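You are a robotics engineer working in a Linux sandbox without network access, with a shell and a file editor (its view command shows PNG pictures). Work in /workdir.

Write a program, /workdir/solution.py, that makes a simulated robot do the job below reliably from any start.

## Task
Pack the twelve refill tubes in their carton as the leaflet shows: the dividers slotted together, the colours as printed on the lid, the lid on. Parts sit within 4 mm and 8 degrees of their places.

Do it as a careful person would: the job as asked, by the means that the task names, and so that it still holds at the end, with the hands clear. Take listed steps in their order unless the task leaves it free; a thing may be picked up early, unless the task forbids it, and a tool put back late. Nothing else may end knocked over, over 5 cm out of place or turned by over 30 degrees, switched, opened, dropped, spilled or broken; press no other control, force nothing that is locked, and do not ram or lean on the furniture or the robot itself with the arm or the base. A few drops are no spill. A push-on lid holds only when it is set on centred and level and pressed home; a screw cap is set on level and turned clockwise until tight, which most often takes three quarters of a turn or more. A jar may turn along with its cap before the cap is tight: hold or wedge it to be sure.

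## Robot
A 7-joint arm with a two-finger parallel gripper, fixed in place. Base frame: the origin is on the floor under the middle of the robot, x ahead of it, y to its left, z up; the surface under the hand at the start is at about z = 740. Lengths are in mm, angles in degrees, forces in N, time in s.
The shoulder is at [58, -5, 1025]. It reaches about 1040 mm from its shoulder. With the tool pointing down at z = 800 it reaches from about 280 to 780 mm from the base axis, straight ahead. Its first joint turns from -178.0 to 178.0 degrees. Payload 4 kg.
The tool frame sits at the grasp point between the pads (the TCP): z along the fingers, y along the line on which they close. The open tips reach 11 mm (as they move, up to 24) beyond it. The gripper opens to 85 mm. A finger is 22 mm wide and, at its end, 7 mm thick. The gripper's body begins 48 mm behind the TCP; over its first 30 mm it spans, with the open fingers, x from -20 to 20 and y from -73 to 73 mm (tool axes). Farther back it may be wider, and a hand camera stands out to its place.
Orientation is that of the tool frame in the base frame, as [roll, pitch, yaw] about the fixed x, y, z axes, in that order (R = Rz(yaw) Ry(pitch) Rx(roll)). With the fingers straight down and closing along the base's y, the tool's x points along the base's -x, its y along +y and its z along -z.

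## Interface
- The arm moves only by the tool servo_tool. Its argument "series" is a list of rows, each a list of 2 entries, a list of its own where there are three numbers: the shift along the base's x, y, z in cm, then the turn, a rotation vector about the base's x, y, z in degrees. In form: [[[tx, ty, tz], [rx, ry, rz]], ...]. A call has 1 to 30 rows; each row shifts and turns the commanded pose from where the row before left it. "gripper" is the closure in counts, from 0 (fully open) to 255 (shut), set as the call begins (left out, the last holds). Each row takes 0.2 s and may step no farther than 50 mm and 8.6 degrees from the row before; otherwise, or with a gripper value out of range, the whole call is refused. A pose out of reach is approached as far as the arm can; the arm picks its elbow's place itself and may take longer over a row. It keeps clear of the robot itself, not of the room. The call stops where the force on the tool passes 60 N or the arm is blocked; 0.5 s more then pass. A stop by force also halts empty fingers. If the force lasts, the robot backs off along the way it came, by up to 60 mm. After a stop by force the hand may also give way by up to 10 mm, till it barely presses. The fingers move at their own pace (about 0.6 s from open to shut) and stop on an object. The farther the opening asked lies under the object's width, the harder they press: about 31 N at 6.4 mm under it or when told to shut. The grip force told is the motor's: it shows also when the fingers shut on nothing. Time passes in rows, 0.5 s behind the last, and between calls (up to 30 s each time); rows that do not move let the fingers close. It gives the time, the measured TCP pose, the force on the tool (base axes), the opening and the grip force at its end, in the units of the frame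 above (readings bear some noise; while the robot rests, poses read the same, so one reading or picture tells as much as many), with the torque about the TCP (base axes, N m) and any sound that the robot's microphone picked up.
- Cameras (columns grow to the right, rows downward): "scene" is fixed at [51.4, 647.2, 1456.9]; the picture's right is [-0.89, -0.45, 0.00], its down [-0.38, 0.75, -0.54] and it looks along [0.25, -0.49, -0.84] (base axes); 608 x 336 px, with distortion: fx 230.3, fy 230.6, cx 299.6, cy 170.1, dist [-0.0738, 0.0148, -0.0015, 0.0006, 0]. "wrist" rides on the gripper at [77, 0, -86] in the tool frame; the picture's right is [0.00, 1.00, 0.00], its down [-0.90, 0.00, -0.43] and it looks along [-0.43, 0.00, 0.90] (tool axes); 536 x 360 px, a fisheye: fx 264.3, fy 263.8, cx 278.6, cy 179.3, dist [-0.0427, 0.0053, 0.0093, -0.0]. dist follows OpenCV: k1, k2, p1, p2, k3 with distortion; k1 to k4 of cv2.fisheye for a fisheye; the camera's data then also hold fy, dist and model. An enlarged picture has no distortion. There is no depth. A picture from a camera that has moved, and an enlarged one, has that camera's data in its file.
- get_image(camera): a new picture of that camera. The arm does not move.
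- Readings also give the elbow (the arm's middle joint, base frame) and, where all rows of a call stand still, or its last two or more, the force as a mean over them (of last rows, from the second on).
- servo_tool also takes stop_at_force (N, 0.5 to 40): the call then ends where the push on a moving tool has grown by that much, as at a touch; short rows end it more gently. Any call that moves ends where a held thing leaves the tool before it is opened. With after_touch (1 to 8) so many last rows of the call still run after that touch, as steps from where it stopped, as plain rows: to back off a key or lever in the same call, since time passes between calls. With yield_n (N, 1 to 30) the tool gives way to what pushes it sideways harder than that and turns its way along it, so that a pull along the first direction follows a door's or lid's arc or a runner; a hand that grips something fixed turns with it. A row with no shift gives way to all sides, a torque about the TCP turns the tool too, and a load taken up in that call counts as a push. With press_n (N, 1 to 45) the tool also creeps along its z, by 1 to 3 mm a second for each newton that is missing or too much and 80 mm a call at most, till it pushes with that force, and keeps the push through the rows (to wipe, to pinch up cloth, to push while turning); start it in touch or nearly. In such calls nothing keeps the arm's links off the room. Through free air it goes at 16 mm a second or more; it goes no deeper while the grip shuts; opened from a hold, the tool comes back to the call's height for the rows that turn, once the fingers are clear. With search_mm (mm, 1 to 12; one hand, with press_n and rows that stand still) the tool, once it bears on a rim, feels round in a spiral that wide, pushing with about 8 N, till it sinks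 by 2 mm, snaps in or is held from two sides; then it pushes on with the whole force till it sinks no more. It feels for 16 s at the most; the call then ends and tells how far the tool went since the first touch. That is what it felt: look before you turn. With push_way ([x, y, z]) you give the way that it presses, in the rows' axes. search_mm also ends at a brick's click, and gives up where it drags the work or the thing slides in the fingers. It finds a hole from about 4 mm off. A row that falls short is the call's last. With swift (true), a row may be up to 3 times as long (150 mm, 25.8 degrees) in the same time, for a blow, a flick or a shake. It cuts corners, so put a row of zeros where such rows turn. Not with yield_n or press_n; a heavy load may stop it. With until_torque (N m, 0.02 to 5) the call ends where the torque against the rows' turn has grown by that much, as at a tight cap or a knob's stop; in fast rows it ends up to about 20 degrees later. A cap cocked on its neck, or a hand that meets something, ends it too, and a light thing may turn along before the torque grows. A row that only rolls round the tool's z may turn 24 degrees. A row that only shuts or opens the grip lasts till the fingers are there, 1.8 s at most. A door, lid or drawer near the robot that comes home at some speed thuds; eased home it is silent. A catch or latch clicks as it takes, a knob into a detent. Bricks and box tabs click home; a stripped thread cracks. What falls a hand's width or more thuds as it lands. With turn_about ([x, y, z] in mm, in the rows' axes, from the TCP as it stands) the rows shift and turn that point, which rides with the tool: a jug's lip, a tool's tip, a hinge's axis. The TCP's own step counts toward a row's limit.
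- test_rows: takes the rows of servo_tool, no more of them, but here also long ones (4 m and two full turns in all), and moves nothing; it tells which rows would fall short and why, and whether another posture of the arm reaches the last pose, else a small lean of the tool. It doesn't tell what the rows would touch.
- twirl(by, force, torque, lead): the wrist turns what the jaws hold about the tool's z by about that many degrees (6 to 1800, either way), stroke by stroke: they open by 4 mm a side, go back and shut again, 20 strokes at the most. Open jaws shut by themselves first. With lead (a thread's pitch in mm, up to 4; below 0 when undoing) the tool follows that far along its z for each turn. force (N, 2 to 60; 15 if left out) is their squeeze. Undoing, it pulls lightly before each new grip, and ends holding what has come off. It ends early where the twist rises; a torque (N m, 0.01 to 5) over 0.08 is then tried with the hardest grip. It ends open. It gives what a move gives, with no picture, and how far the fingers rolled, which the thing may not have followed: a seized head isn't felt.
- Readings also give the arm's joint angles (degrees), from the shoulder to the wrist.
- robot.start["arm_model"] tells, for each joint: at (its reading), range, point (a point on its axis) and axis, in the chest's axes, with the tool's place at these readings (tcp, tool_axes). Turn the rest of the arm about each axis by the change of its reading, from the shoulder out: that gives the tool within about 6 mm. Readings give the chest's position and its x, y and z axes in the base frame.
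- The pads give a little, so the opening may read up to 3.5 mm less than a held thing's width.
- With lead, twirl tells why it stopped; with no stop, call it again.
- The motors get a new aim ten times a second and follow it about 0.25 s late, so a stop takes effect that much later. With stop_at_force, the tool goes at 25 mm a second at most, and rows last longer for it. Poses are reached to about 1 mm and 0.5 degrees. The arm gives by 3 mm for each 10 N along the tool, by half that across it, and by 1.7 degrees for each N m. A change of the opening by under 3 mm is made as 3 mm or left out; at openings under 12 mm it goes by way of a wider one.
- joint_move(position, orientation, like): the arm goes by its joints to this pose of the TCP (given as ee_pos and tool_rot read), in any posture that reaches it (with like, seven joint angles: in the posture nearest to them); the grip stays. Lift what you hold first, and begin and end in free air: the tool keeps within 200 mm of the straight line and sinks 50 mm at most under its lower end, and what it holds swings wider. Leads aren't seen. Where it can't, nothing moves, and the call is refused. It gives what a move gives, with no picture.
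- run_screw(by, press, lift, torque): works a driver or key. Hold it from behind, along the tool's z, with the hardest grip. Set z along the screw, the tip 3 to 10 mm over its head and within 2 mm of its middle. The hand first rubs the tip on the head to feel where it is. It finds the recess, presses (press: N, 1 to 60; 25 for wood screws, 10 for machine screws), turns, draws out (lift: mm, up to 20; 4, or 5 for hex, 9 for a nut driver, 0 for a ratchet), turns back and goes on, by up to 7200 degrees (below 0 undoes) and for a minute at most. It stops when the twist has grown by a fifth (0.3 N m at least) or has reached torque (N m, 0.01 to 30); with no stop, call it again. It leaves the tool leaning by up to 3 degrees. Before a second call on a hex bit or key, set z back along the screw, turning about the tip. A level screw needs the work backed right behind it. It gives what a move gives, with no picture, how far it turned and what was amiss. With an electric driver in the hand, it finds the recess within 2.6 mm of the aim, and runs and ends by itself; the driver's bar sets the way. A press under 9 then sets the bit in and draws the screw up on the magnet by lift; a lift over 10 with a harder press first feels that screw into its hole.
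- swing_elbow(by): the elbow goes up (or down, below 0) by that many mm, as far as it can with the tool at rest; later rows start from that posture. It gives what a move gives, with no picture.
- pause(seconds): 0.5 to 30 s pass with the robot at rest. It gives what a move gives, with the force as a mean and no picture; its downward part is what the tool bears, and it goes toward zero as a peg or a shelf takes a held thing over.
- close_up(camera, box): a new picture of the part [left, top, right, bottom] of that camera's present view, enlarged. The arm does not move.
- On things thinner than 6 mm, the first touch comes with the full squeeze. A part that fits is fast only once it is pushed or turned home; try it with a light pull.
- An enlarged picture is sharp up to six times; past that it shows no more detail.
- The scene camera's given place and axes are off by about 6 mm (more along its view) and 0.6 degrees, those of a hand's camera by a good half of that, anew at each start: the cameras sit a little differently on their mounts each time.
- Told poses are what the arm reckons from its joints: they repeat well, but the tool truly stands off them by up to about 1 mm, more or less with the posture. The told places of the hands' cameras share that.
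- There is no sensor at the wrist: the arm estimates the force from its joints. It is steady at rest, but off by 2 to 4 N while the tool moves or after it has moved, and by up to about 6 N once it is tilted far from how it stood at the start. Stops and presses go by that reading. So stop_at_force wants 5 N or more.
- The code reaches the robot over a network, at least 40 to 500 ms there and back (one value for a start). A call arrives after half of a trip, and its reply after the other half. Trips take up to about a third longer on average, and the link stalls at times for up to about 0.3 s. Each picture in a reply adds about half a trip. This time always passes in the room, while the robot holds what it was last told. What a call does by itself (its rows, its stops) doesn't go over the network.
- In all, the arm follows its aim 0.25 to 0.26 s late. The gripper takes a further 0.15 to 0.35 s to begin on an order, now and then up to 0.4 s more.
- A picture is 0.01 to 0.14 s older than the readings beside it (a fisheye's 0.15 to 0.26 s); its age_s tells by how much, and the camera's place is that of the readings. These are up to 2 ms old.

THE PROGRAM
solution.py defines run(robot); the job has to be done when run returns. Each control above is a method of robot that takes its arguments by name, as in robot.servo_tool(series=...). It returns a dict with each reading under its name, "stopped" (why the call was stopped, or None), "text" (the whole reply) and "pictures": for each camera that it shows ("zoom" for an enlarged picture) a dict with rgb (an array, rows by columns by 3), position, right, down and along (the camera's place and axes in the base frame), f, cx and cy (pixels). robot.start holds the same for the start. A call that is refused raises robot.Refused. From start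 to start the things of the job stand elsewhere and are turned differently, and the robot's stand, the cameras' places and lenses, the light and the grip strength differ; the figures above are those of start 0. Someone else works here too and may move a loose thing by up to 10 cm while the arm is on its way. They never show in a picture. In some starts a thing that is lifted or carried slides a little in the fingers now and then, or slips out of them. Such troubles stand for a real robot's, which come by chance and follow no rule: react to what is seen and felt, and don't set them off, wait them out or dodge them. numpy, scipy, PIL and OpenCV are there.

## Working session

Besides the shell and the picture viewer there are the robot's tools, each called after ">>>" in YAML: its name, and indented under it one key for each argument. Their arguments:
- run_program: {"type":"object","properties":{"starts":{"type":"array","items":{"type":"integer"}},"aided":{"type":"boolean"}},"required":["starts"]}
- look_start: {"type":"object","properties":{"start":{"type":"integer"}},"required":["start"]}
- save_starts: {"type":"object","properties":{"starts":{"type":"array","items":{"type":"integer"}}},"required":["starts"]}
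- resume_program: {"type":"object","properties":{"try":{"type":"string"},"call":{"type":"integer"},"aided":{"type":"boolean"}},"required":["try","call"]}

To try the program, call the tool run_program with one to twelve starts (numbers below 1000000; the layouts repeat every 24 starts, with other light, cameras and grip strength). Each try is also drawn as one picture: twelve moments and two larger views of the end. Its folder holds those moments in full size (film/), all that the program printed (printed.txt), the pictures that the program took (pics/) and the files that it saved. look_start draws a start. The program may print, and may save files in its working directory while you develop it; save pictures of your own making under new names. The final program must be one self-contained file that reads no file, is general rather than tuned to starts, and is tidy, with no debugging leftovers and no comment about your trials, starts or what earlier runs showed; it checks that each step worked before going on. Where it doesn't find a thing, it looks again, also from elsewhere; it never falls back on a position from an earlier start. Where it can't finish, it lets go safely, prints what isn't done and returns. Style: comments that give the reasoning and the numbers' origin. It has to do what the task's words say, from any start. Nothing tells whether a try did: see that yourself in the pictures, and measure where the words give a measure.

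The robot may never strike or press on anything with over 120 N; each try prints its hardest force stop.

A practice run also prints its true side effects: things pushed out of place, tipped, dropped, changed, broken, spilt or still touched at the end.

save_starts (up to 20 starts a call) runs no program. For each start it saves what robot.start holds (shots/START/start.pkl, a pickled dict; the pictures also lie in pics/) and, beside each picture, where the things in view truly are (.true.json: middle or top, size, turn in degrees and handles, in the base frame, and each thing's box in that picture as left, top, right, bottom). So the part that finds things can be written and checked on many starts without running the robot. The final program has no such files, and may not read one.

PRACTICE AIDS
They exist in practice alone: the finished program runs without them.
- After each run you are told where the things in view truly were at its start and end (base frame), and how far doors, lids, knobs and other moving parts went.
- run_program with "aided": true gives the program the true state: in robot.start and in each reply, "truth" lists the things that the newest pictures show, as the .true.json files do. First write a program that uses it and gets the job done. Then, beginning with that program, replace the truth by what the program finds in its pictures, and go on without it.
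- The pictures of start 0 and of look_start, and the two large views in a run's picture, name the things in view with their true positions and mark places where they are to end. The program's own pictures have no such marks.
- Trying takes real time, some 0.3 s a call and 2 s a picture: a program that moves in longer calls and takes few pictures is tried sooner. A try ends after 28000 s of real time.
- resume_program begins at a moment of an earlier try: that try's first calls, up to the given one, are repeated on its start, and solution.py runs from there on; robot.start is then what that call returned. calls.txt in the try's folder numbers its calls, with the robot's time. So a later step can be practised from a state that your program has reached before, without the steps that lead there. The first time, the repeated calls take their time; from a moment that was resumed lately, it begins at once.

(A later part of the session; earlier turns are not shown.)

>>> run_program:
  starts: [148,149,151,153,155,158]
  aided: true

```text
start 148: the program ran to its end; ended at 697 s after 387 calls; force stops 0; side effects: none; picture: runs/070_start148/film.png
truly, at the start (base frame, mm): tube carton middle [314.0, 519.0, 775.0], turned 39.0 degrees; short divider middle [35.0, 663.0, 770.0], turned 47.0 degrees; short divider middle [58.0, 641.0, 770.0], turned 47.0 degrees; short divider middle [82.0, 620.0, 770.0], turned 47.0 degrees; short divider middle [105.0, 598.0, 770.0], turned 47.0 degrees; short divider middle [129.0, 576.0, 770.0], turned 47.0 degrees; long divider middle [133.0, 710.0, 770.0], turned -48.0 degrees; red refill tube middle [488.0, 217.0, 770.0], turned 41.0 degrees; blue refill tube middle [808.0, 396.0, 770.0], turned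 -51.0 degrees; yellow refill tube middle [552.0, 186.0, 770.0], turned -19.0 degrees; yellow refill tube middle [650.0, 157.0, 770.0], turned 139.0 degrees; red refill tube middle [479.0, 489.0, 770.0], turned 55.0 degrees; blue refill tube middle [452.0, 389.0, 770.0], turned -17.0 degrees; blue refill tube middle [593.0, 245.0, 770.0], turned 35.0 degrees; red refill tube middle [572.0, 389.0, 770.0], turned -78.0 degrees; yellow refill tube middle [546.0, 275.0, 770.0], turned 143.0 degrees
truly, at the end (base frame, mm): tube carton middle [313.0, 523.0, 775.0], turned 38.0 degrees; tube carton lid middle [312.0, 523.0, 812.0], turned 38.0 degrees; short divider holder middle [82.0, 620.0, 752.0], turned 47.0 degrees; long divider holder middle [133.0, 710.0, 752.0], turned -48.0 degrees; leaflet middle [647.0, 633.0, 873.0], turned -48.0 degrees
2 lines; []

start 149: the program ran to its end; ended at 677 s after 363 calls; force stops 0; side effects: none; picture: runs/070_start149/film.png
truly, at the start (base frame, mm): tube carton middle [578.0, 160.0, 775.0], turned -83.0 degrees; short divider middle [397.0, 539.0, 770.0], turned -10.0 degrees; short divider middle [391.0, 507.0, 770.0], turned -10.0 degrees; short divider middle [385.0, 476.0, 770.0], turned -10.0 degrees; short divider middle [379.0, 445.0, 770.0], turned -10.0 degrees; short divider middle [373.0, 413.0, 770.0], turned -10.0 degrees; long divider middle [496.0, 469.0, 770.0], turned -81.0 degrees; red refill tube middle [327.0, -106.0, 770.0], turned -176.0 degrees; blue refill tube middle [513.0, -247.0, 770.0], turned 4.0 degrees; yellow refill tube middle [654.0, -257.0, 770.0], turned 115.0 degrees; yellow refill tube middle [330.0, -271.0, 770.0], turned -76.0 degrees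; red refill tube middle [378.0, -48.0, 770.0], turned -41.0 degrees; blue refill tube middle [483.0, -86.0, 770.0], turned -100.0 degrees; blue refill tube middle [566.0, -150.0, 770.0], turned 49.0 degrees; red refill tube middle [371.0, -192.0, 770.0], turned 103.0 degrees; yellow refill tube middle [383.0, 157.0, 770.0], turned 157.0 degrees
truly, at the end (base frame, mm): tube carton middle [579.0, 161.0, 775.0], turned -83.0 degrees; tube carton lid middle [579.0, 162.0, 812.0], turned -83.0 degrees; leaflet middle [788.0, 110.0, 873.0], turned -95.0 degrees; long divider holder middle [496.0, 469.0, 752.0], turned -82.0 degrees; short divider holder middle [385.0, 477.0, 752.0], turned -11.0 degrees
2 lines; []

start 151: the program ran to its end; ended at 739 s after 401 calls; force stops 0; side effects: none; picture: runs/070_start151/film.png
truly, at the start (base frame, mm): tube carton middle [335.0, 496.0, 775.0], turned -56.0 degrees; short divider middle [32.0, 581.0, 770.0], turned 30.0 degrees; short divider middle [48.0, 553.0, 770.0], turned 30.0 degrees; short divider middle [65.0, 526.0, 770.0], turned 30.0 degrees; short divider middle [81.0, 498.0, 770.0], turned 30.0 degrees; short divider middle [97.0, 471.0, 770.0], turned 30.0 degrees; long divider middle [67.0, 684.0, 770.0], turned -47.0 degrees; red refill tube middle [256.0, 326.0, 770.0], turned -140.0 degrees; blue refill tube middle [617.0, 234.0, 770.0], turned -178.0 degrees; yellow refill tube middle [529.0, 277.0, 770.0], turned -167.0 degrees; yellow refill tube middle [538.0, 385.0, 770.0], turned 29.0 degrees; red refill tube middle [319.0, 211.0, 770.0], turned 108.0 degrees; blue refill tube middle [608.0, 403.0, 770.0], turned -104.0 degrees; blue refill tube middle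 [332.0, 327.0, 770.0], turned -69.0 degrees; red refill tube middle [445.0, 118.0, 770.0], turned 34.0 degrees; yellow refill tube middle [490.0, 556.0, 770.0], turned -48.0 degrees
truly, at the end (base frame, mm): tube carton lid middle [336.0, 497.0, 812.0], turned 124.0 degrees; leaflet middle [529.0, 734.0, 873.0], turned -46.0 degrees; short divider holder middle [67.0, 521.0, 752.0], turned 30.0 degrees; long divider holder middle [67.0, 684.0, 752.0], turned -47.0 degrees
3 lines; []

start 153: the program ran to its end; ended at 738 s after 384 calls; force stops 0; side effects: none; picture: runs/070_start153/film.png
truly, at the start (base frame, mm): tube carton middle [446.0, 541.0, 775.0], turned -50.0 degrees; short divider middle [81.0, 624.0, 770.0], turned 68.0 degrees; short divider middle [110.0, 613.0, 770.0], turned 68.0 degrees; short divider middle [140.0, 601.0, 770.0], turned 68.0 degrees; short divider middle [170.0, 589.0, 770.0], turned 68.0 degrees; short divider middle [200.0, 577.0, 770.0], turned 68.0 degrees; long divider middle [204.0, 704.0, 770.0], turned -39.0 degrees; red refill tube middle [659.0, 211.0, 770.0], turned -43.0 degrees; blue refill tube middle [652.0, 322.0, 770.0], turned 125.0 degrees; yellow refill tube middle [659.0, 422.0, 770.0], turned 164.0 degrees; yellow refill tube middle [713.0, 253.0, 770.0], turned -100.0 degrees; red refill tube middle [395.0, 404.0, 770.0], turned 138.0 degrees; blue refill tube middle [308.0, 363.0, 770.0], turned -62.0 degrees; blue refill tube middle [540.0, 328.0, 770.0], turned -38.0 degrees; red refill tube middle [562.0, 130.0, 770.0], turned 16.0 degrees; yellow refill tube middle [422.0, 275.0, 770.0], turned -98.0 degrees
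truly, at the end (base frame, mm): tube carton middle [448.0, 542.0, 775.0], turned -50.0 degrees; tube carton lid middle [446.0, 543.0, 812.0], turned -51.0 degrees; leaflet middle [697.0, 717.0, 873.0], turned -40.0 degrees; long divider holder middle [205.0, 704.0, 752.0], turned -40.0 degrees; short divider holder middle [141.0, 600.0, 752.0], turned 68.0 degrees
3 lines; []

start 155: the program ran to its end; ended at 661 s after 361 calls; force stops 0; side effects: none; picture: runs/070_start155/film.png
truly, at the start (base frame, mm): tube carton middle [359.0, 405.0, 775.0], turned -46.0 degrees; short divider middle [-40.0, 571.0, 770.0], turned 43.0 degrees; short divider middle [-18.0, 548.0, 770.0], turned 43.0 degrees; short divider middle [4.0, 525.0, 770.0], turned 43.0 degrees; short divider middle [26.0, 501.0, 770.0], turned 43.0 degrees; short divider middle [48.0, 478.0, 770.0], turned 43.0 degrees; long divider middle [62.0, 602.0, 770.0], turned -40.0 degrees; red refill tube middle [523.0, 139.0, 770.0], turned -174.0 degrees; blue refill tube middle [319.0, 210.0, 770.0], turned -31.0 degrees; yellow refill tube middle [224.0, 407.0, 770.0], turned -45.0 degrees; yellow refill tube middle [515.0, 16.0, 770.0], turned -4.0 degrees; red refill tube middle [613.0, 219.0, 770.0], turned -86.0 degrees; blue refill tube middle [274.0, 255.0, 770.0], turned 50.0 degrees; blue refill tube middle [464.0, 448.0, 770.0], turned -12.0 degrees; red refill tube middle [517.0, 238.0, 770.0], turned -114.0 degrees; yellow refill tube middle [644.0, 289.0, 770.0], turned -138.0 degrees
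truly, at the end (base frame, mm): tube carton middle [359.0, 406.0, 775.0], turned -46.0 degrees; tube carton lid middle [360.0, 406.0, 812.0], turned 134.0 degrees; leaflet middle [590.0, 569.0, 873.0], turned -50.0 degrees; long divider holder middle [62.0, 603.0, 752.0], turned -41.0 degrees; short divider holder middle [4.0, 525.0, 752.0], turned 43.0 degrees
2 lines; []

start 158: the program ran to its end; ended at 790 s after 424 calls; force stops 0; side effects: none; picture: runs/070_start158/film.png
truly, at the start (base frame, mm): tube carton middle [722.0, 186.0, 775.0], turned -91.0 degrees; short divider middle [487.0, 587.0, 770.0], turned 3.0 degrees; short divider middle [489.0, 555.0, 770.0], turned 3.0 degrees; short divider middle [491.0, 523.0, 770.0], turned 3.0 degrees; short divider middle [492.0, 491.0, 770.0], turned 3.0 degrees; short divider middle [494.0, 459.0, 770.0], turned 3.0 degrees; long divider middle [586.0, 448.0, 770.0], turned -90.0 degrees; red refill tube middle [578.0, -54.0, 770.0], turned 88.0 degrees; blue refill tube middle [706.0, -193.0, 770.0], turned 60.0 degrees; yellow refill tube middle [591.0, 117.0, 770.0], turned 24.0 degrees; yellow refill tube middle [669.0, 12.0, 770.0], turned -81.0 degrees; red refill tube middle [444.0, 45.0, 770.0], turned 86.0 degrees; blue refill tube middle [570.0, -315.0, 770.0], turned 133.0 degrees; blue refill tube middle [502.0, -131.0, 770.0], turned 98.0 degrees; red refill tube middle [590.0, 23.0, 770.0], turned -179.0 degrees; yellow refill tube middle [632.0, -241.0, 770.0], turned -31.0 degrees
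truly, at the end (base frame, mm): tube carton middle [722.0, 188.0, 775.0], turned -91.0 degrees; tube carton lid middle [722.0, 189.0, 812.0], turned 89.0 degrees; leaflet middle [948.0, 154.0, 873.0], turned -87.0 degrees; long divider holder middle [586.0, 448.0, 752.0], turned -90.0 degrees
2 lines; []
```

```bash
cd /workdir; python3 dev/clean.py; wc solution.py; md5sum solution.py; grep -n "LOG\|open(\|truth\|pickle" solution.py | head
```

```text
2407 lines; 0 over 120; 0 trailing
  2406  15370 123992 solution.py
2ff72f65cc6046de14f70dad8b5a152f  solution.py
```

>>> run_program:
  starts: [1020,1021,1022,1023,1024,1025,1026,1027,1028,1029,1030,1031]

```text
start 1020: the program ran to its end; ended at 760 s after 393 calls; force stops 0; side effects: none; picture: runs/071_start1020/film.png
truly, at the start (base frame, mm): tube carton middle [437.0, 413.0, 775.0], turned -47.0 degrees; short divider middle [94.0, 551.0, 770.0], turned 34.0 degrees; short divider middle [112.0, 525.0, 770.0], turned 34.0 degrees; short divider middle [130.0, 498.0, 770.0], turned 34.0 degrees; short divider middle [148.0, 472.0, 770.0], turned 34.0 degrees; short divider middle [166.0, 445.0, 770.0], turned 34.0 degrees; long divider middle [185.0, 601.0, 770.0], turned -47.0 degrees; red refill tube middle [447.0, 561.0, 770.0], turned -65.0 degrees; blue refill tube middle [593.0, 261.0, 770.0], turned 108.0 degrees; yellow refill tube middle [236.0, 325.0, 770.0], turned -115.0 degrees; yellow refill tube middle [784.0, 89.0, 770.0], turned -166.0 degrees; red refill tube middle [621.0, 191.0, 770.0], turned 14.0 degrees; blue refill tube middle [538.0, 483.0, 770.0], turned 68.0 degrees; blue refill tube middle [370.0, 199.0, 770.0], turned -25.0 degrees; red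 refill tube middle [619.0, 401.0, 770.0], turned 35.0 degrees; yellow refill tube middle [273.0, 437.0, 770.0], turned 172.0 degrees
truly, at the end (base frame, mm): tube carton middle [438.0, 415.0, 775.0], turned -46.0 degrees; tube carton lid middle [438.0, 414.0, 812.0], turned -46.0 degrees; leaflet middle [621.0, 640.0, 873.0], turned -49.0 degrees; long divider holder middle [185.0, 601.0, 752.0], turned -47.0 degrees; short divider holder middle [130.0, 498.0, 752.0], turned 34.0 degrees
Again: the short divider slipped out of the fingers
Again: the blue tube slipped out of the fingers
Packed.

start 1021: the program ran to its end; ended at 742 s after 353 calls; force stops 0; side effects: none; picture: runs/071_start1021/film.png
truly, at the start (base frame, mm): tube carton middle [346.0, 582.0, 775.0], turned -54.0 degrees; short divider middle [-80.0, 689.0, 770.0], turned 42.0 degrees; short divider middle [-59.0, 665.0, 770.0], turned 42.0 degrees; short divider middle [-37.0, 641.0, 770.0], turned 42.0 degrees; short divider middle [-16.0, 617.0, 770.0], turned 42.0 degrees; short divider middle [5.0, 593.0, 770.0], turned 42.0 degrees; long divider middle [85.0, 656.0, 770.0], turned -34.0 degrees; red refill tube middle [363.0, 388.0, 770.0], turned -134.0 degrees; blue refill tube middle [389.0, 323.0, 770.0], turned -52.0 degrees; yellow refill tube middle [691.0, 411.0, 770.0], turned -17.0 degrees; yellow refill tube middle [533.0, 130.0, 770.0], turned -84.0 degrees; red refill tube middle [588.0, 404.0, 770.0], turned 161.0 degrees; blue refill tube middle [478.0, 424.0, 770.0], turned 93.0 degrees; blue refill tube middle [651.0, 289.0, 770.0], turned 32.0 degrees; red refill tube middle [247.0, 341.0, 770.0], turned -151.0 degrees; yellow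 refill tube middle [467.0, 212.0, 770.0], turned 130.0 degrees
truly, at the end (base frame, mm): tube carton middle [346.0, 584.0, 775.0], turned -55.0 degrees; tube carton lid middle [346.0, 584.0, 812.0], turned -54.0 degrees; leaflet middle [534.0, 705.0, 873.0], turned -51.0 degrees; long divider holder middle [85.0, 656.0, 752.0], turned -35.0 degrees; short divider holder middle [-38.0, 642.0, 752.0], turned 42.0 degrees
Packed.

start 1022: the program ran to its end; ended at 1044 s after 484 calls; force stops 0; side effects: none; picture: runs/071_start1022/film.png
truly, at the start (base frame, mm): tube carton middle [722.0, 186.0, 775.0], turned -91.0 degrees; short divider middle [487.0, 587.0, 770.0], turned 3.0 degrees; short divider middle [489.0, 555.0, 770.0], turned 3.0 degrees; short divider middle [491.0, 523.0, 770.0], turned 3.0 degrees; short divider middle [492.0, 491.0, 770.0], turned 3.0 degrees; short divider middle [494.0, 459.0, 770.0], turned 3.0 degrees; long divider middle [586.0, 448.0, 770.0], turned -90.0 degrees; red refill tube middle [578.0, -54.0, 770.0], turned 88.0 degrees; blue refill tube middle [706.0, -193.0, 770.0], turned 60.0 degrees; yellow refill tube middle [591.0, 117.0, 770.0], turned 24.0 degrees; yellow refill tube middle [669.0, 12.0, 770.0], turned -81.0 degrees; red refill tube middle [444.0, 45.0, 770.0], turned 86.0 degrees; blue refill tube middle [570.0, -315.0, 770.0], turned 133.0 degrees; blue refill tube middle [502.0, -131.0, 770.0], turned 98.0 degrees; red refill tube middle [590.0, 23.0, 770.0], turned -179.0 degrees; yellow refill tube middle [632.0, -241.0, 770.0], turned -31.0 degrees
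truly, at the end (base frame, mm): tube carton middle [723.0, 185.0, 775.0], turned -91.0 degrees; tube carton lid middle [724.0, 186.0, 812.0], turned 89.0 degrees; leaflet middle [948.0, 154.0, 873.0], turned -87.0 degrees; long divider holder middle [586.0, 448.0, 752.0], turned -90.0 degrees
Again: the blue tube was not where it had been seen
Again: the blue tube was not where it had been seen
Again: the blue tube was not where it had been seen
Again: the blue tube was not where it had been seen
Again: the blue tube was not where it had been seen
Again: the blue tube was not where it had been seen
Packed.

start 1023: the program ran to its end; ended at 672 s after 339 calls; force stops 0; side effects: none; picture: runs/071_start1023/film.png
truly, at the start (base frame, mm): tube carton middle [335.0, 505.0, 775.0], turned -42.0 degrees; short divider middle [18.0, 572.0, 770.0], turned 54.0 degrees; short divider middle [43.0, 553.0, 770.0], turned 54.0 degrees; short divider middle [69.0, 534.0, 770.0], turned 54.0 degrees; short divider middle [95.0, 516.0, 770.0], turned 54.0 degrees; short divider middle [121.0, 497.0, 770.0], turned 54.0 degrees; long divider middle [53.0, 698.0, 770.0], turned -51.0 degrees; red refill tube middle [517.0, 378.0, 770.0], turned -107.0 degrees; blue refill tube middle [506.0, 189.0, 770.0], turned -67.0 degrees; yellow refill tube middle [653.0, 143.0, 770.0], turned 50.0 degrees; yellow refill tube middle [488.0, 323.0, 770.0], turned 125.0 degrees; red refill tube middle [265.0, 417.0, 770.0], turned -11.0 degrees; blue refill tube middle [243.0, 303.0, 770.0], turned 138.0 degrees; blue refill tube middle [496.0, 485.0, 770.0], turned -11.0 degrees; red refill tube middle [640.0, 309.0, 770.0], turned 20.0 degrees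; yellow refill tube middle [383.0, 306.0, 770.0], turned -160.0 degrees
truly, at the end (base frame, mm): tube carton middle [336.0, 509.0, 775.0], turned -42.0 degrees; tube carton lid middle [336.0, 510.0, 812.0], turned -42.0 degrees; leaflet middle [545.0, 703.0, 873.0], turned -52.0 degrees; short divider holder middle [69.0, 535.0, 752.0], turned 54.0 degrees; long divider holder middle [53.0, 698.0, 752.0], turned -51.0 degrees
Packed.

start 1024: the program ran to its end; ended at 576 s after 334 calls; force stops 0; side effects: none; picture: runs/071_start1024/film.png
truly, at the start (base frame, mm): tube carton middle [375.0, 480.0, 775.0], turned -46.0 degrees; short divider middle [54.0, 593.0, 770.0], turned 42.0 degrees; short divider middle [75.0, 569.0, 770.0], turned 42.0 degrees; short divider middle [97.0, 545.0, 770.0], turned 42.0 degrees; short divider middle [118.0, 521.0, 770.0], turned 42.0 degrees; short divider middle [139.0, 497.0, 770.0], turned 42.0 degrees; long divider middle [131.0, 652.0, 770.0], turned -42.0 degrees; red refill tube middle [645.0, 237.0, 770.0], turned -66.0 degrees; blue refill tube middle [782.0, 315.0, 770.0], turned -132.0 degrees; yellow refill tube middle [578.0, 406.0, 770.0], turned -174.0 degrees; yellow refill tube middle [329.0, 315.0, 770.0], turned 90.0 degrees; red refill tube middle [562.0, 15.0, 770.0], turned -152.0 degrees; blue refill tube middle [514.0, 491.0, 770.0], turned -52.0 degrees; blue refill tube middle [286.0, 366.0, 770.0], turned 101.0 degrees; red refill tube middle [697.0, 206.0, 770.0], turned 142.0 degrees; yellow refill tube middle [560.0, 166.0, 770.0], turned -125.0 degrees
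truly, at the end (base frame, mm): tube carton middle [377.0, 481.0, 775.0], turned -46.0 degrees; tube carton lid middle [377.0, 482.0, 812.0], turned -46.0 degrees; leaflet middle [588.0, 630.0, 873.0], turned -46.0 degrees; short divider holder middle [97.0, 545.0, 752.0], turned 41.0 degrees; long divider holder middle [131.0, 652.0, 752.0], turned -42.0 degrees
Packed.

start 1025: the program ran to its end; ended at 760 s after 366 calls; force stops 0; side effects: none; picture: runs/071_start1025/film.png
truly, at the start (base frame, mm): tube carton middle [392.0, 527.0, 775.0], turned 50.0 degrees; short divider middle [80.0, 633.0, 770.0], turned 45.0 degrees; short divider middle [103.0, 610.0, 770.0], turned 45.0 degrees; short divider middle [125.0, 587.0, 770.0], turned 45.0 degrees; short divider middle [148.0, 565.0, 770.0], turned 45.0 degrees; short divider middle [170.0, 542.0, 770.0], turned 45.0 degrees; long divider middle [171.0, 684.0, 770.0], turned -44.0 degrees; red refill tube middle [564.0, 515.0, 770.0], turned 135.0 degrees; blue refill tube middle [501.0, 414.0, 770.0], turned 130.0 degrees; yellow refill tube middle [565.0, 375.0, 770.0], turned 31.0 degrees; yellow refill tube middle [496.0, 189.0, 770.0], turned -34.0 degrees; red refill tube middle [546.0, 288.0, 770.0], turned 29.0 degrees; blue refill tube middle [396.0, 261.0, 770.0], turned 172.0 degrees; blue refill tube middle [655.0, 227.0, 770.0], turned 19.0 degrees; red refill tube middle [437.0, 216.0, 770.0], turned 1.0 degrees; yellow refill tube middle [320.0, 346.0, 770.0], turned -12.0 degrees
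truly, at the end (base frame, mm): tube carton middle [395.0, 531.0, 775.0], turned 51.0 degrees; tube carton lid middle [395.0, 532.0, 812.0], turned -129.0 degrees; long divider holder middle [171.0, 684.0, 752.0], turned -45.0 degrees; short divider holder middle [125.0, 588.0, 752.0], turned 44.0 degrees; leaflet middle [695.0, 632.0, 873.0], turned -39.0 degrees
Again: the blue tube was not where it had been seen
Again: the yellow tube slipped out of the fingers
Packed.

start 1026: the program ran to its end; ended at 735 s after 389 calls; force stops 0; side effects: none; picture: runs/071_start1026/film.png
truly, at the start (base frame, mm): tube carton middle [469.0, 325.0, 775.0], turned 129.0 degrees; short divider middle [11.0, 567.0, 770.0], turned 64.0 degrees; short divider middle [40.0, 553.0, 770.0], turned 64.0 degrees; short divider middle [69.0, 539.0, 770.0], turned 64.0 degrees; short divider middle [97.0, 525.0, 770.0], turned 64.0 degrees; short divider middle [126.0, 511.0, 770.0], turned 64.0 degrees; long divider middle [226.0, 541.0, 770.0], turned -53.0 degrees; red refill tube middle [573.0, 121.0, 770.0], turned -100.0 degrees; blue refill tube middle [609.0, 422.0, 770.0], turned -118.0 degrees; yellow refill tube middle [690.0, 273.0, 770.0], turned -16.0 degrees; yellow refill tube middle [434.0, 134.0, 770.0], turned 134.0 degrees; red refill tube middle [644.0, 366.0, 770.0], turned 82.0 degrees; blue refill tube middle [326.0, 301.0, 770.0], turned -46.0 degrees; blue refill tube middle [624.0, -8.0, 770.0], turned 167.0 degrees; red refill tube middle [685.0, 113.0, 770.0], turned 78.0 degrees; yellow refill tube middle [755.0, 242.0, 770.0], turned -153.0 degrees
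truly, at the end (base frame, mm): tube carton middle [470.0, 326.0, 775.0], turned 129.0 degrees; tube carton lid middle [470.0, 326.0, 812.0], turned 129.0 degrees; leaflet middle [591.0, 646.0, 873.0], turned -44.0 degrees; long divider holder middle [226.0, 541.0, 752.0], turned -53.0 degrees
Again: the long divider slipped out of the fingers
Packed.

start 1027: the program ran to its end; ended at 749 s after 335 calls; force stops 0; side effects: none; picture: runs/071_start1027/film.png
truly, at the start (base frame, mm): tube carton middle [354.0, 400.0, 775.0], turned -43.0 degrees; short divider middle [6.0, 496.0, 770.0], turned 68.0 degrees; short divider middle [36.0, 484.0, 770.0], turned 68.0 degrees; short divider middle [65.0, 472.0, 770.0], turned 68.0 degrees; short divider middle [95.0, 460.0, 770.0], turned 68.0 degrees; short divider middle [125.0, 448.0, 770.0], turned 68.0 degrees; long divider middle [88.0, 616.0, 770.0], turned -45.0 degrees; red refill tube middle [313.0, 281.0, 770.0], turned -36.0 degrees; blue refill tube middle [518.0, 265.0, 770.0], turned 82.0 degrees; yellow refill tube middle [544.0, 197.0, 770.0], turned 156.0 degrees; yellow refill tube middle [496.0, 85.0, 770.0], turned -178.0 degrees; red refill tube middle [322.0, 137.0, 770.0], turned -159.0 degrees; blue refill tube middle [246.0, 353.0, 770.0], turned 79.0 degrees; blue refill tube middle [434.0, 183.0, 770.0], turned -150.0 degrees; red refill tube middle [426.0, 73.0, 770.0], turned -32.0 degrees; yellow refill tube middle [737.0, 173.0, 770.0], turned -40.0 degrees
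truly, at the end (base frame, mm): tube carton middle [355.0, 401.0, 775.0], turned -43.0 degrees; tube carton lid middle [355.0, 400.0, 812.0], turned 137.0 degrees; leaflet middle [530.0, 578.0, 873.0], turned -43.0 degrees; short divider holder middle [64.0, 472.0, 752.0], turned 68.0 degrees; long divider holder middle [87.0, 616.0, 752.0], turned -46.0 degrees
Packed.

start 1028: the program ran to its end; ended at 715 s after 354 calls; force stops 0; side effects: none; picture: runs/071_start1028/film.png
truly, at the start (base frame, mm): tube carton middle [240.0, 388.0, 775.0], turned -126.0 degrees; short divider middle [40.0, 524.0, 770.0], turned 40.0 degrees; short divider middle [60.0, 500.0, 770.0], turned 40.0 degrees; short divider middle [81.0, 475.0, 770.0], turned 40.0 degrees; short divider middle [102.0, 451.0, 770.0], turned 40.0 degrees; short divider middle [122.0, 426.0, 770.0], turned 40.0 degrees; long divider middle [111.0, 594.0, 770.0], turned -50.0 degrees; red refill tube middle [376.0, 219.0, 770.0], turned 116.0 degrees; blue refill tube middle [452.0, 72.0, 770.0], turned 170.0 degrees; yellow refill tube middle [546.0, 261.0, 770.0], turned 90.0 degrees; yellow refill tube middle [429.0, 257.0, 770.0], turned -148.0 degrees; red refill tube middle [520.0, 343.0, 770.0], turned 32.0 degrees; blue refill tube middle [456.0, 474.0, 770.0], turned -164.0 degrees; blue refill tube middle [432.0, 143.0, 770.0], turned -85.0 degrees; red refill tube middle [575.0, 149.0, 770.0], turned -17.0 degrees; yellow refill tube middle [311.0, 297.0, 770.0], turned 82.0 degrees
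truly, at the end (base frame, mm): tube carton middle [242.0, 390.0, 775.0], turned -126.0 degrees; tube carton lid middle [243.0, 390.0, 812.0], turned -126.0 degrees; short divider holder middle [82.0, 473.0, 752.0], turned 40.0 degrees; long divider holder middle [111.0, 594.0, 752.0], turned -51.0 degrees; leaflet middle [533.0, 628.0, 873.0], turned -44.0 degrees
Packed.

start 1029: the program ran to its end; ended at 657 s after 346 calls; force stops 0; side effects: none; picture: runs/071_start1029/film.png
truly, at the start (base frame, mm): tube carton middle [342.0, 472.0, 775.0], turned 94.0 degrees; short divider middle [17.0, 640.0, 770.0], turned 53.0 degrees; short divider middle [42.0, 621.0, 770.0], turned 53.0 degrees; short divider middle [68.0, 602.0, 770.0], turned 53.0 degrees; short divider middle [93.0, 582.0, 770.0], turned 53.0 degrees; short divider middle [119.0, 563.0, 770.0], turned 53.0 degrees; long divider middle [99.0, 750.0, 770.0], turned -58.0 degrees; red refill tube middle [441.0, 282.0, 770.0], turned 69.0 degrees; blue refill tube middle [605.0, 262.0, 770.0], turned 92.0 degrees; yellow refill tube middle [612.0, 396.0, 770.0], turned -163.0 degrees; yellow refill tube middle [434.0, 177.0, 770.0], turned -19.0 degrees; red refill tube middle [549.0, 60.0, 770.0], turned -3.0 degrees; blue refill tube middle [640.0, 339.0, 770.0], turned 29.0 degrees; blue refill tube middle [651.0, 519.0, 770.0], turned 32.0 degrees; red refill tube middle [684.0, 144.0, 770.0], turned 85.0 degrees; yellow refill tube middle [210.0, 359.0, 770.0], turned -179.0 degrees
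truly, at the end (base frame, mm): tube carton middle [342.0, 474.0, 775.0], turned 94.0 degrees; tube carton lid middle [343.0, 475.0, 812.0], turned -86.0 degrees; short divider holder middle [69.0, 600.0, 752.0], turned 53.0 degrees; leaflet middle [548.0, 779.0, 873.0], turned -43.0 degrees; long divider holder middle [99.0, 750.0, 752.0], turned -58.0 degrees
Packed.

start 1030: the program ran to its end; ended at 670 s after 345 calls; force stops 0; side effects: none; picture: runs/071_start1030/film.png
truly, at the start (base frame, mm): tube carton middle [525.0, 465.0, 775.0], turned 128.0 degrees; short divider middle [90.0, 618.0, 770.0], turned 58.0 degrees; short divider middle [117.0, 601.0, 770.0], turned 58.0 degrees; short divider middle [144.0, 584.0, 770.0], turned 58.0 degrees; short divider middle [171.0, 567.0, 770.0], turned 58.0 degrees; short divider middle [198.0, 550.0, 770.0], turned 58.0 degrees; long divider middle [271.0, 617.0, 770.0], turned -43.0 degrees; red refill tube middle [422.0, 611.0, 770.0], turned -143.0 degrees; blue refill tube middle [656.0, 324.0, 770.0], turned -34.0 degrees; yellow refill tube middle [285.0, 501.0, 770.0], turned -68.0 degrees; yellow refill tube middle [726.0, 141.0, 770.0], turned 87.0 degrees; red refill tube middle [440.0, 263.0, 770.0], turned 35.0 degrees; blue refill tube middle [704.0, 217.0, 770.0], turned -104.0 degrees; blue refill tube middle [624.0, 172.0, 770.0], turned 157.0 degrees; red refill tube middle [691.0, 27.0, 770.0], turned 103.0 degrees; yellow refill tube middle [354.0, 421.0, 770.0], turned 40.0 degrees
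truly, at the end (base frame, mm): tube carton lid middle [527.0, 467.0, 812.0], turned -52.0 degrees; leaflet middle [753.0, 655.0, 873.0], turned -48.0 degrees; long divider holder middle [271.0, 617.0, 752.0], turned -43.0 degrees; short divider holder middle [147.0, 582.0, 752.0], turned 58.0 degrees
Packed.

start 1031: the program ran to its end; ended at 656 s after 344 calls; force stops 0; side effects: none; picture: runs/071_start1031/film.png
truly, at the start (base frame, mm): tube carton middle [460.0, -511.0, 775.0], turned 177.0 degrees; short divider middle [764.0, -343.0, 770.0], turned -99.0 degrees; short divider middle [732.0, -338.0, 770.0], turned -99.0 degrees; short divider middle [701.0, -333.0, 770.0], turned -99.0 degrees; short divider middle [669.0, -328.0, 770.0], turned -99.0 degrees; short divider middle [637.0, -323.0, 770.0], turned -99.0 degrees; long divider middle [759.0, -442.0, 770.0], turned 177.0 degrees; red refill tube middle [35.0, -308.0, 770.0], turned 4.0 degrees; blue refill tube middle [44.0, -495.0, 770.0], turned 26.0 degrees; yellow refill tube middle [384.0, -403.0, 770.0], turned 143.0 degrees; yellow refill tube middle [174.0, -564.0, 770.0], turned 5.0 degrees; red refill tube middle [175.0, -492.0, 770.0], turned -179.0 degrees; blue refill tube middle [215.0, -376.0, 770.0], turned -77.0 degrees; blue refill tube middle [281.0, -453.0, 770.0], turned -63.0 degrees; red refill tube middle [115.0, -410.0, 770.0], turned 66.0 degrees; yellow refill tube middle [554.0, -294.0, 770.0], turned -33.0 degrees
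truly, at the end (base frame, mm): tube carton lid middle [459.0, -511.0, 812.0], turned 177.0 degrees; leaflet middle [405.0, -765.0, 873.0], turned 178.0 degrees; short divider holder middle [706.0, -334.0, 752.0], turned -99.0 degrees; long divider holder middle [759.0, -442.0, 752.0], turned 177.0 degrees
Packed.
```

```bash
cd /workdir; cat dev/verify.py; cp solution.py dev/final_2.py
```

```text
# verify.py BATCH start:x,y,yaw ...: the carton from above just before the lid went on, and the lid at the end
import sys,glob,json,cv2,numpy as np
sys.path.insert(0,'/workdir/dev'); from final_1 import View,Pose
def view(f):
    d=json.load(open(f[:-3]+'json')); d['rgb']=cv2.imread(f); return View(d)
def top(v,c,z,k=1.05):
    u,w=np.meshgrid(np.arange(-150,150,1/k),np.arange(68,-68,-1/k))
    px=v.project(c(np.stack([u,w,0*u+z],-1))).astype(np.float32)
    return cv2.remap(v.rgb,px,None,cv2.INTER_LINEAR)
def colours(v,c,z,row):
    s=''
    for w in (row,-row):
        for u in 44*np.arange(-2.5,3):
            x,y=v.project(c([u,w,z])).round().astype(int)
            if not(2<x<534 and 2<y<358): s+='?'; continue
            h,sat,val=cv2.cvtColor(np.median(v.rgb[y-2:y+3,x-2:x+3].reshape(-1,3),0).astype(np.uint8)[None,None],cv2.COLOR_BGR2HSV)[0,0]
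            s+='?' if sat<110 or val<90 else 'R' if h<8 or h>165 else 'Y' if 19<h<38 else 'B' if 95<h<130 else '?'
    return s
tiles=[]
for a in sys.argv[2:]:
    s,p=a.split(':'); x,y,yaw=map(float,p.split(',')); c=Pose.flat(x,y,0,yaw)
    F=sorted(glob.glob(f'/workdir/runs/{sys.argv[1]}_start{s}/pics/*_wrist.png'),key=lambda f:int(f.split('/')[-1].split('_')[0]))
    V=[view(f) for f in F[-40:]]
    def bare(v):  # no white print over the carton
        t=top(v,c,825)[20:-20,20:-20]; return (t.min(-1)>150).mean()<0.06
    near=[v for v in V if np.linalg.norm(v.pose.p[:2]-c.p[:2])<170 and v.pose.p[2]>985 and bare(v)]
    ins=max(near[-3:],key=lambda v:-colours(v,c,803,22).count('?'))
    A,B=top(ins,c,803),top(V[-1],c,825.5)
    print(s,colours(ins,c,803,22),colours(V[-1],c,825.5,33))
    cv2.putText(A,s,(2,12),0,0.45,(0,255,255),1); tiles.append(np.vstack([A,B,np.zeros((6,A.shape[1],3),np.uint8)]))
while len(tiles)%4: tiles.append(0*tiles[0])
cv2.imwrite('/workdir/tmp/v.png',np.vstack([np.hstack(tiles[i:i+4]) for i in range(0,len(tiles),4)]))
```

```bash
cd /workdir; python3 dev/verify.py 071 1020:438,415,-46 1021:346,584,-55 1022:723,185,-91 1023:336,509,-42 1024:377,481,-46 1025:395,531,51 1026:470,326,129 1027:355,401,-43 1028:242,390,-126 1029:342,474,94 1030:527,467,128 1031:459,-511,177
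```

```text
1020 BRYYBRRBYYRB BRY???RBY??B
1021 BRYYBRRBYYRB ??R?????????
1022 BRYYBRRBYYRB BRY???RBY???
1023 BRYYBRRBYYRB BRY???RBY?R?
1024 BRYYBRRBYYRB BRY???RBY???
1025 BRYYBRRBYYRB ??YYB????YRB
1026 BRYYBRRBYYRB ?RY????BY???
1027 BRYYBRRBYYRB ??????????R?
1028 BRYYBRRBYYRB ???????B????
1029 BRYYBRRBYYRB ?R?????B????
1030 BRYYBRRBYYRB BR??R??B??B?
1031 BRYYBRRBYYRB BRYY??RBYYR?
```

View /workdir/tmp/v.png

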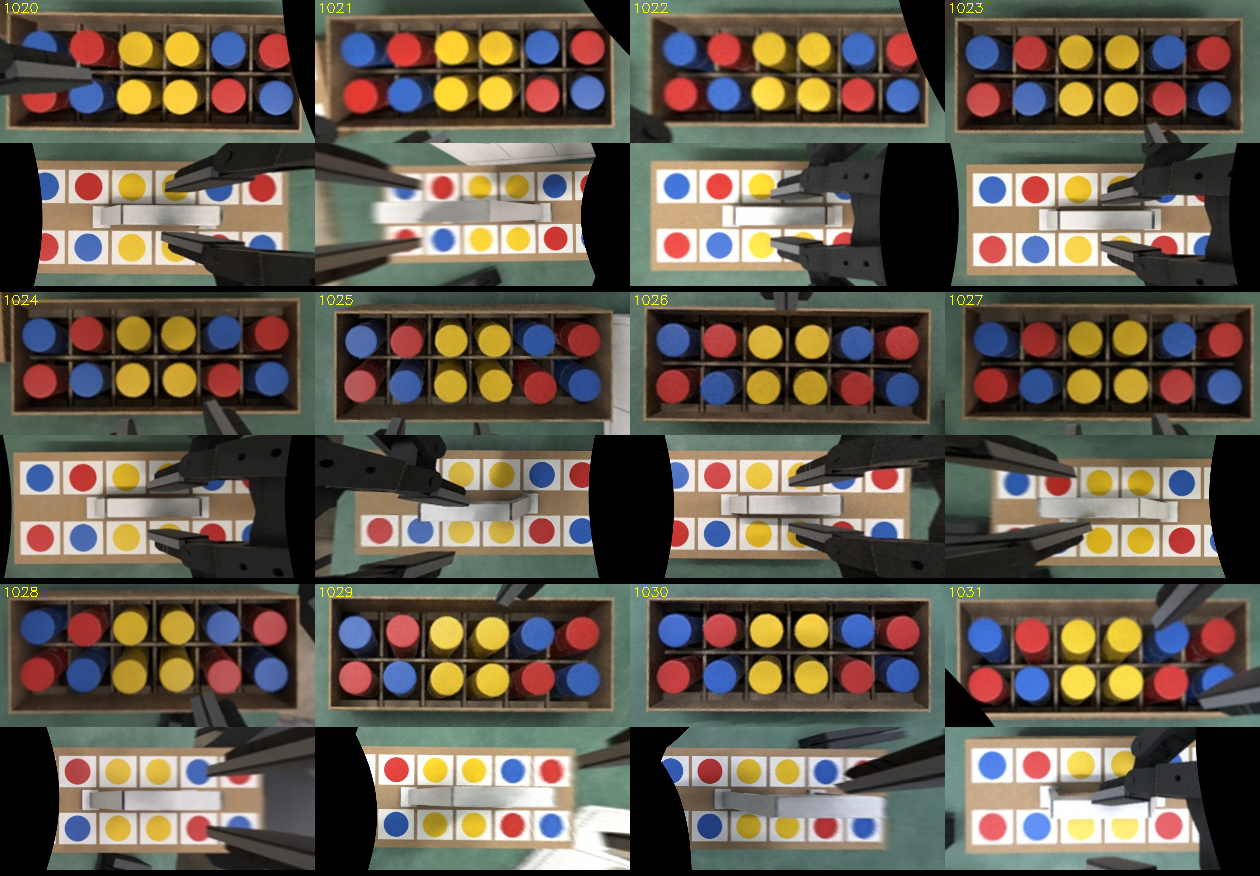

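```bash
cd /workdir; wc -l src/*.py; grep -n "not where it had been seen" src/*.py; cat runs/071_start1022/printed.txt; awk 'NR>100' runs/071_start1022/calls.txt | cut -c1-150 | head -20
```

```text
    19 src/a_head.py
    23 src/b_const.py
    98 src/c_geom.py
    41 src/c_hand.py
    66 src/d_view.py
    65 src/e_sight.py
   191 src/f_fit.py
   195 src/g_things.py
   130 src/h_arm.py
   792 src/i_parts.py
   302 src/j_bench.py
   507 src/k_job.py
  2429 total
src/k_job.py:289:            raise Trouble(f"the {part.name} was not where it had been seen")
src/k_job.py:344:        raise Trouble("the carton was not where it had been seen")
src/k_job.py:408:                raise Trouble("the rack was not where it had been seen")
Again: the blue tube was not where it had been seen
Again: the blue tube was not where it had been seen
Again: the blue tube was not where it had been seen
Again: the blue tube was not where it had been seen
Again: the blue tube was not where it had been seen
Again: the blue tube was not where it had been seen
Packed.
101 209.6 s servo_tool
102 209.7 s get_image
103 211.0 s servo_tool
104 213.4 s servo_tool
105 216.4 s servo_tool
106 216.6 s get_image
107 217.7 s servo_tool
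108 223.7 s servo_tool
109 223.8 s get_image
110 225.4 s servo_tool
111 227.6 s servo_tool
112 227.7 s get_image
113 228.8 s servo_tool
114 232.6 s servo_tool
115 232.7 s get_image
116 233.8 s servo_tool
117 240.4 s servo_tool
118 241.6 s servo_tool
119 241.7 s get_image
120 243.1 s servo_tool
```

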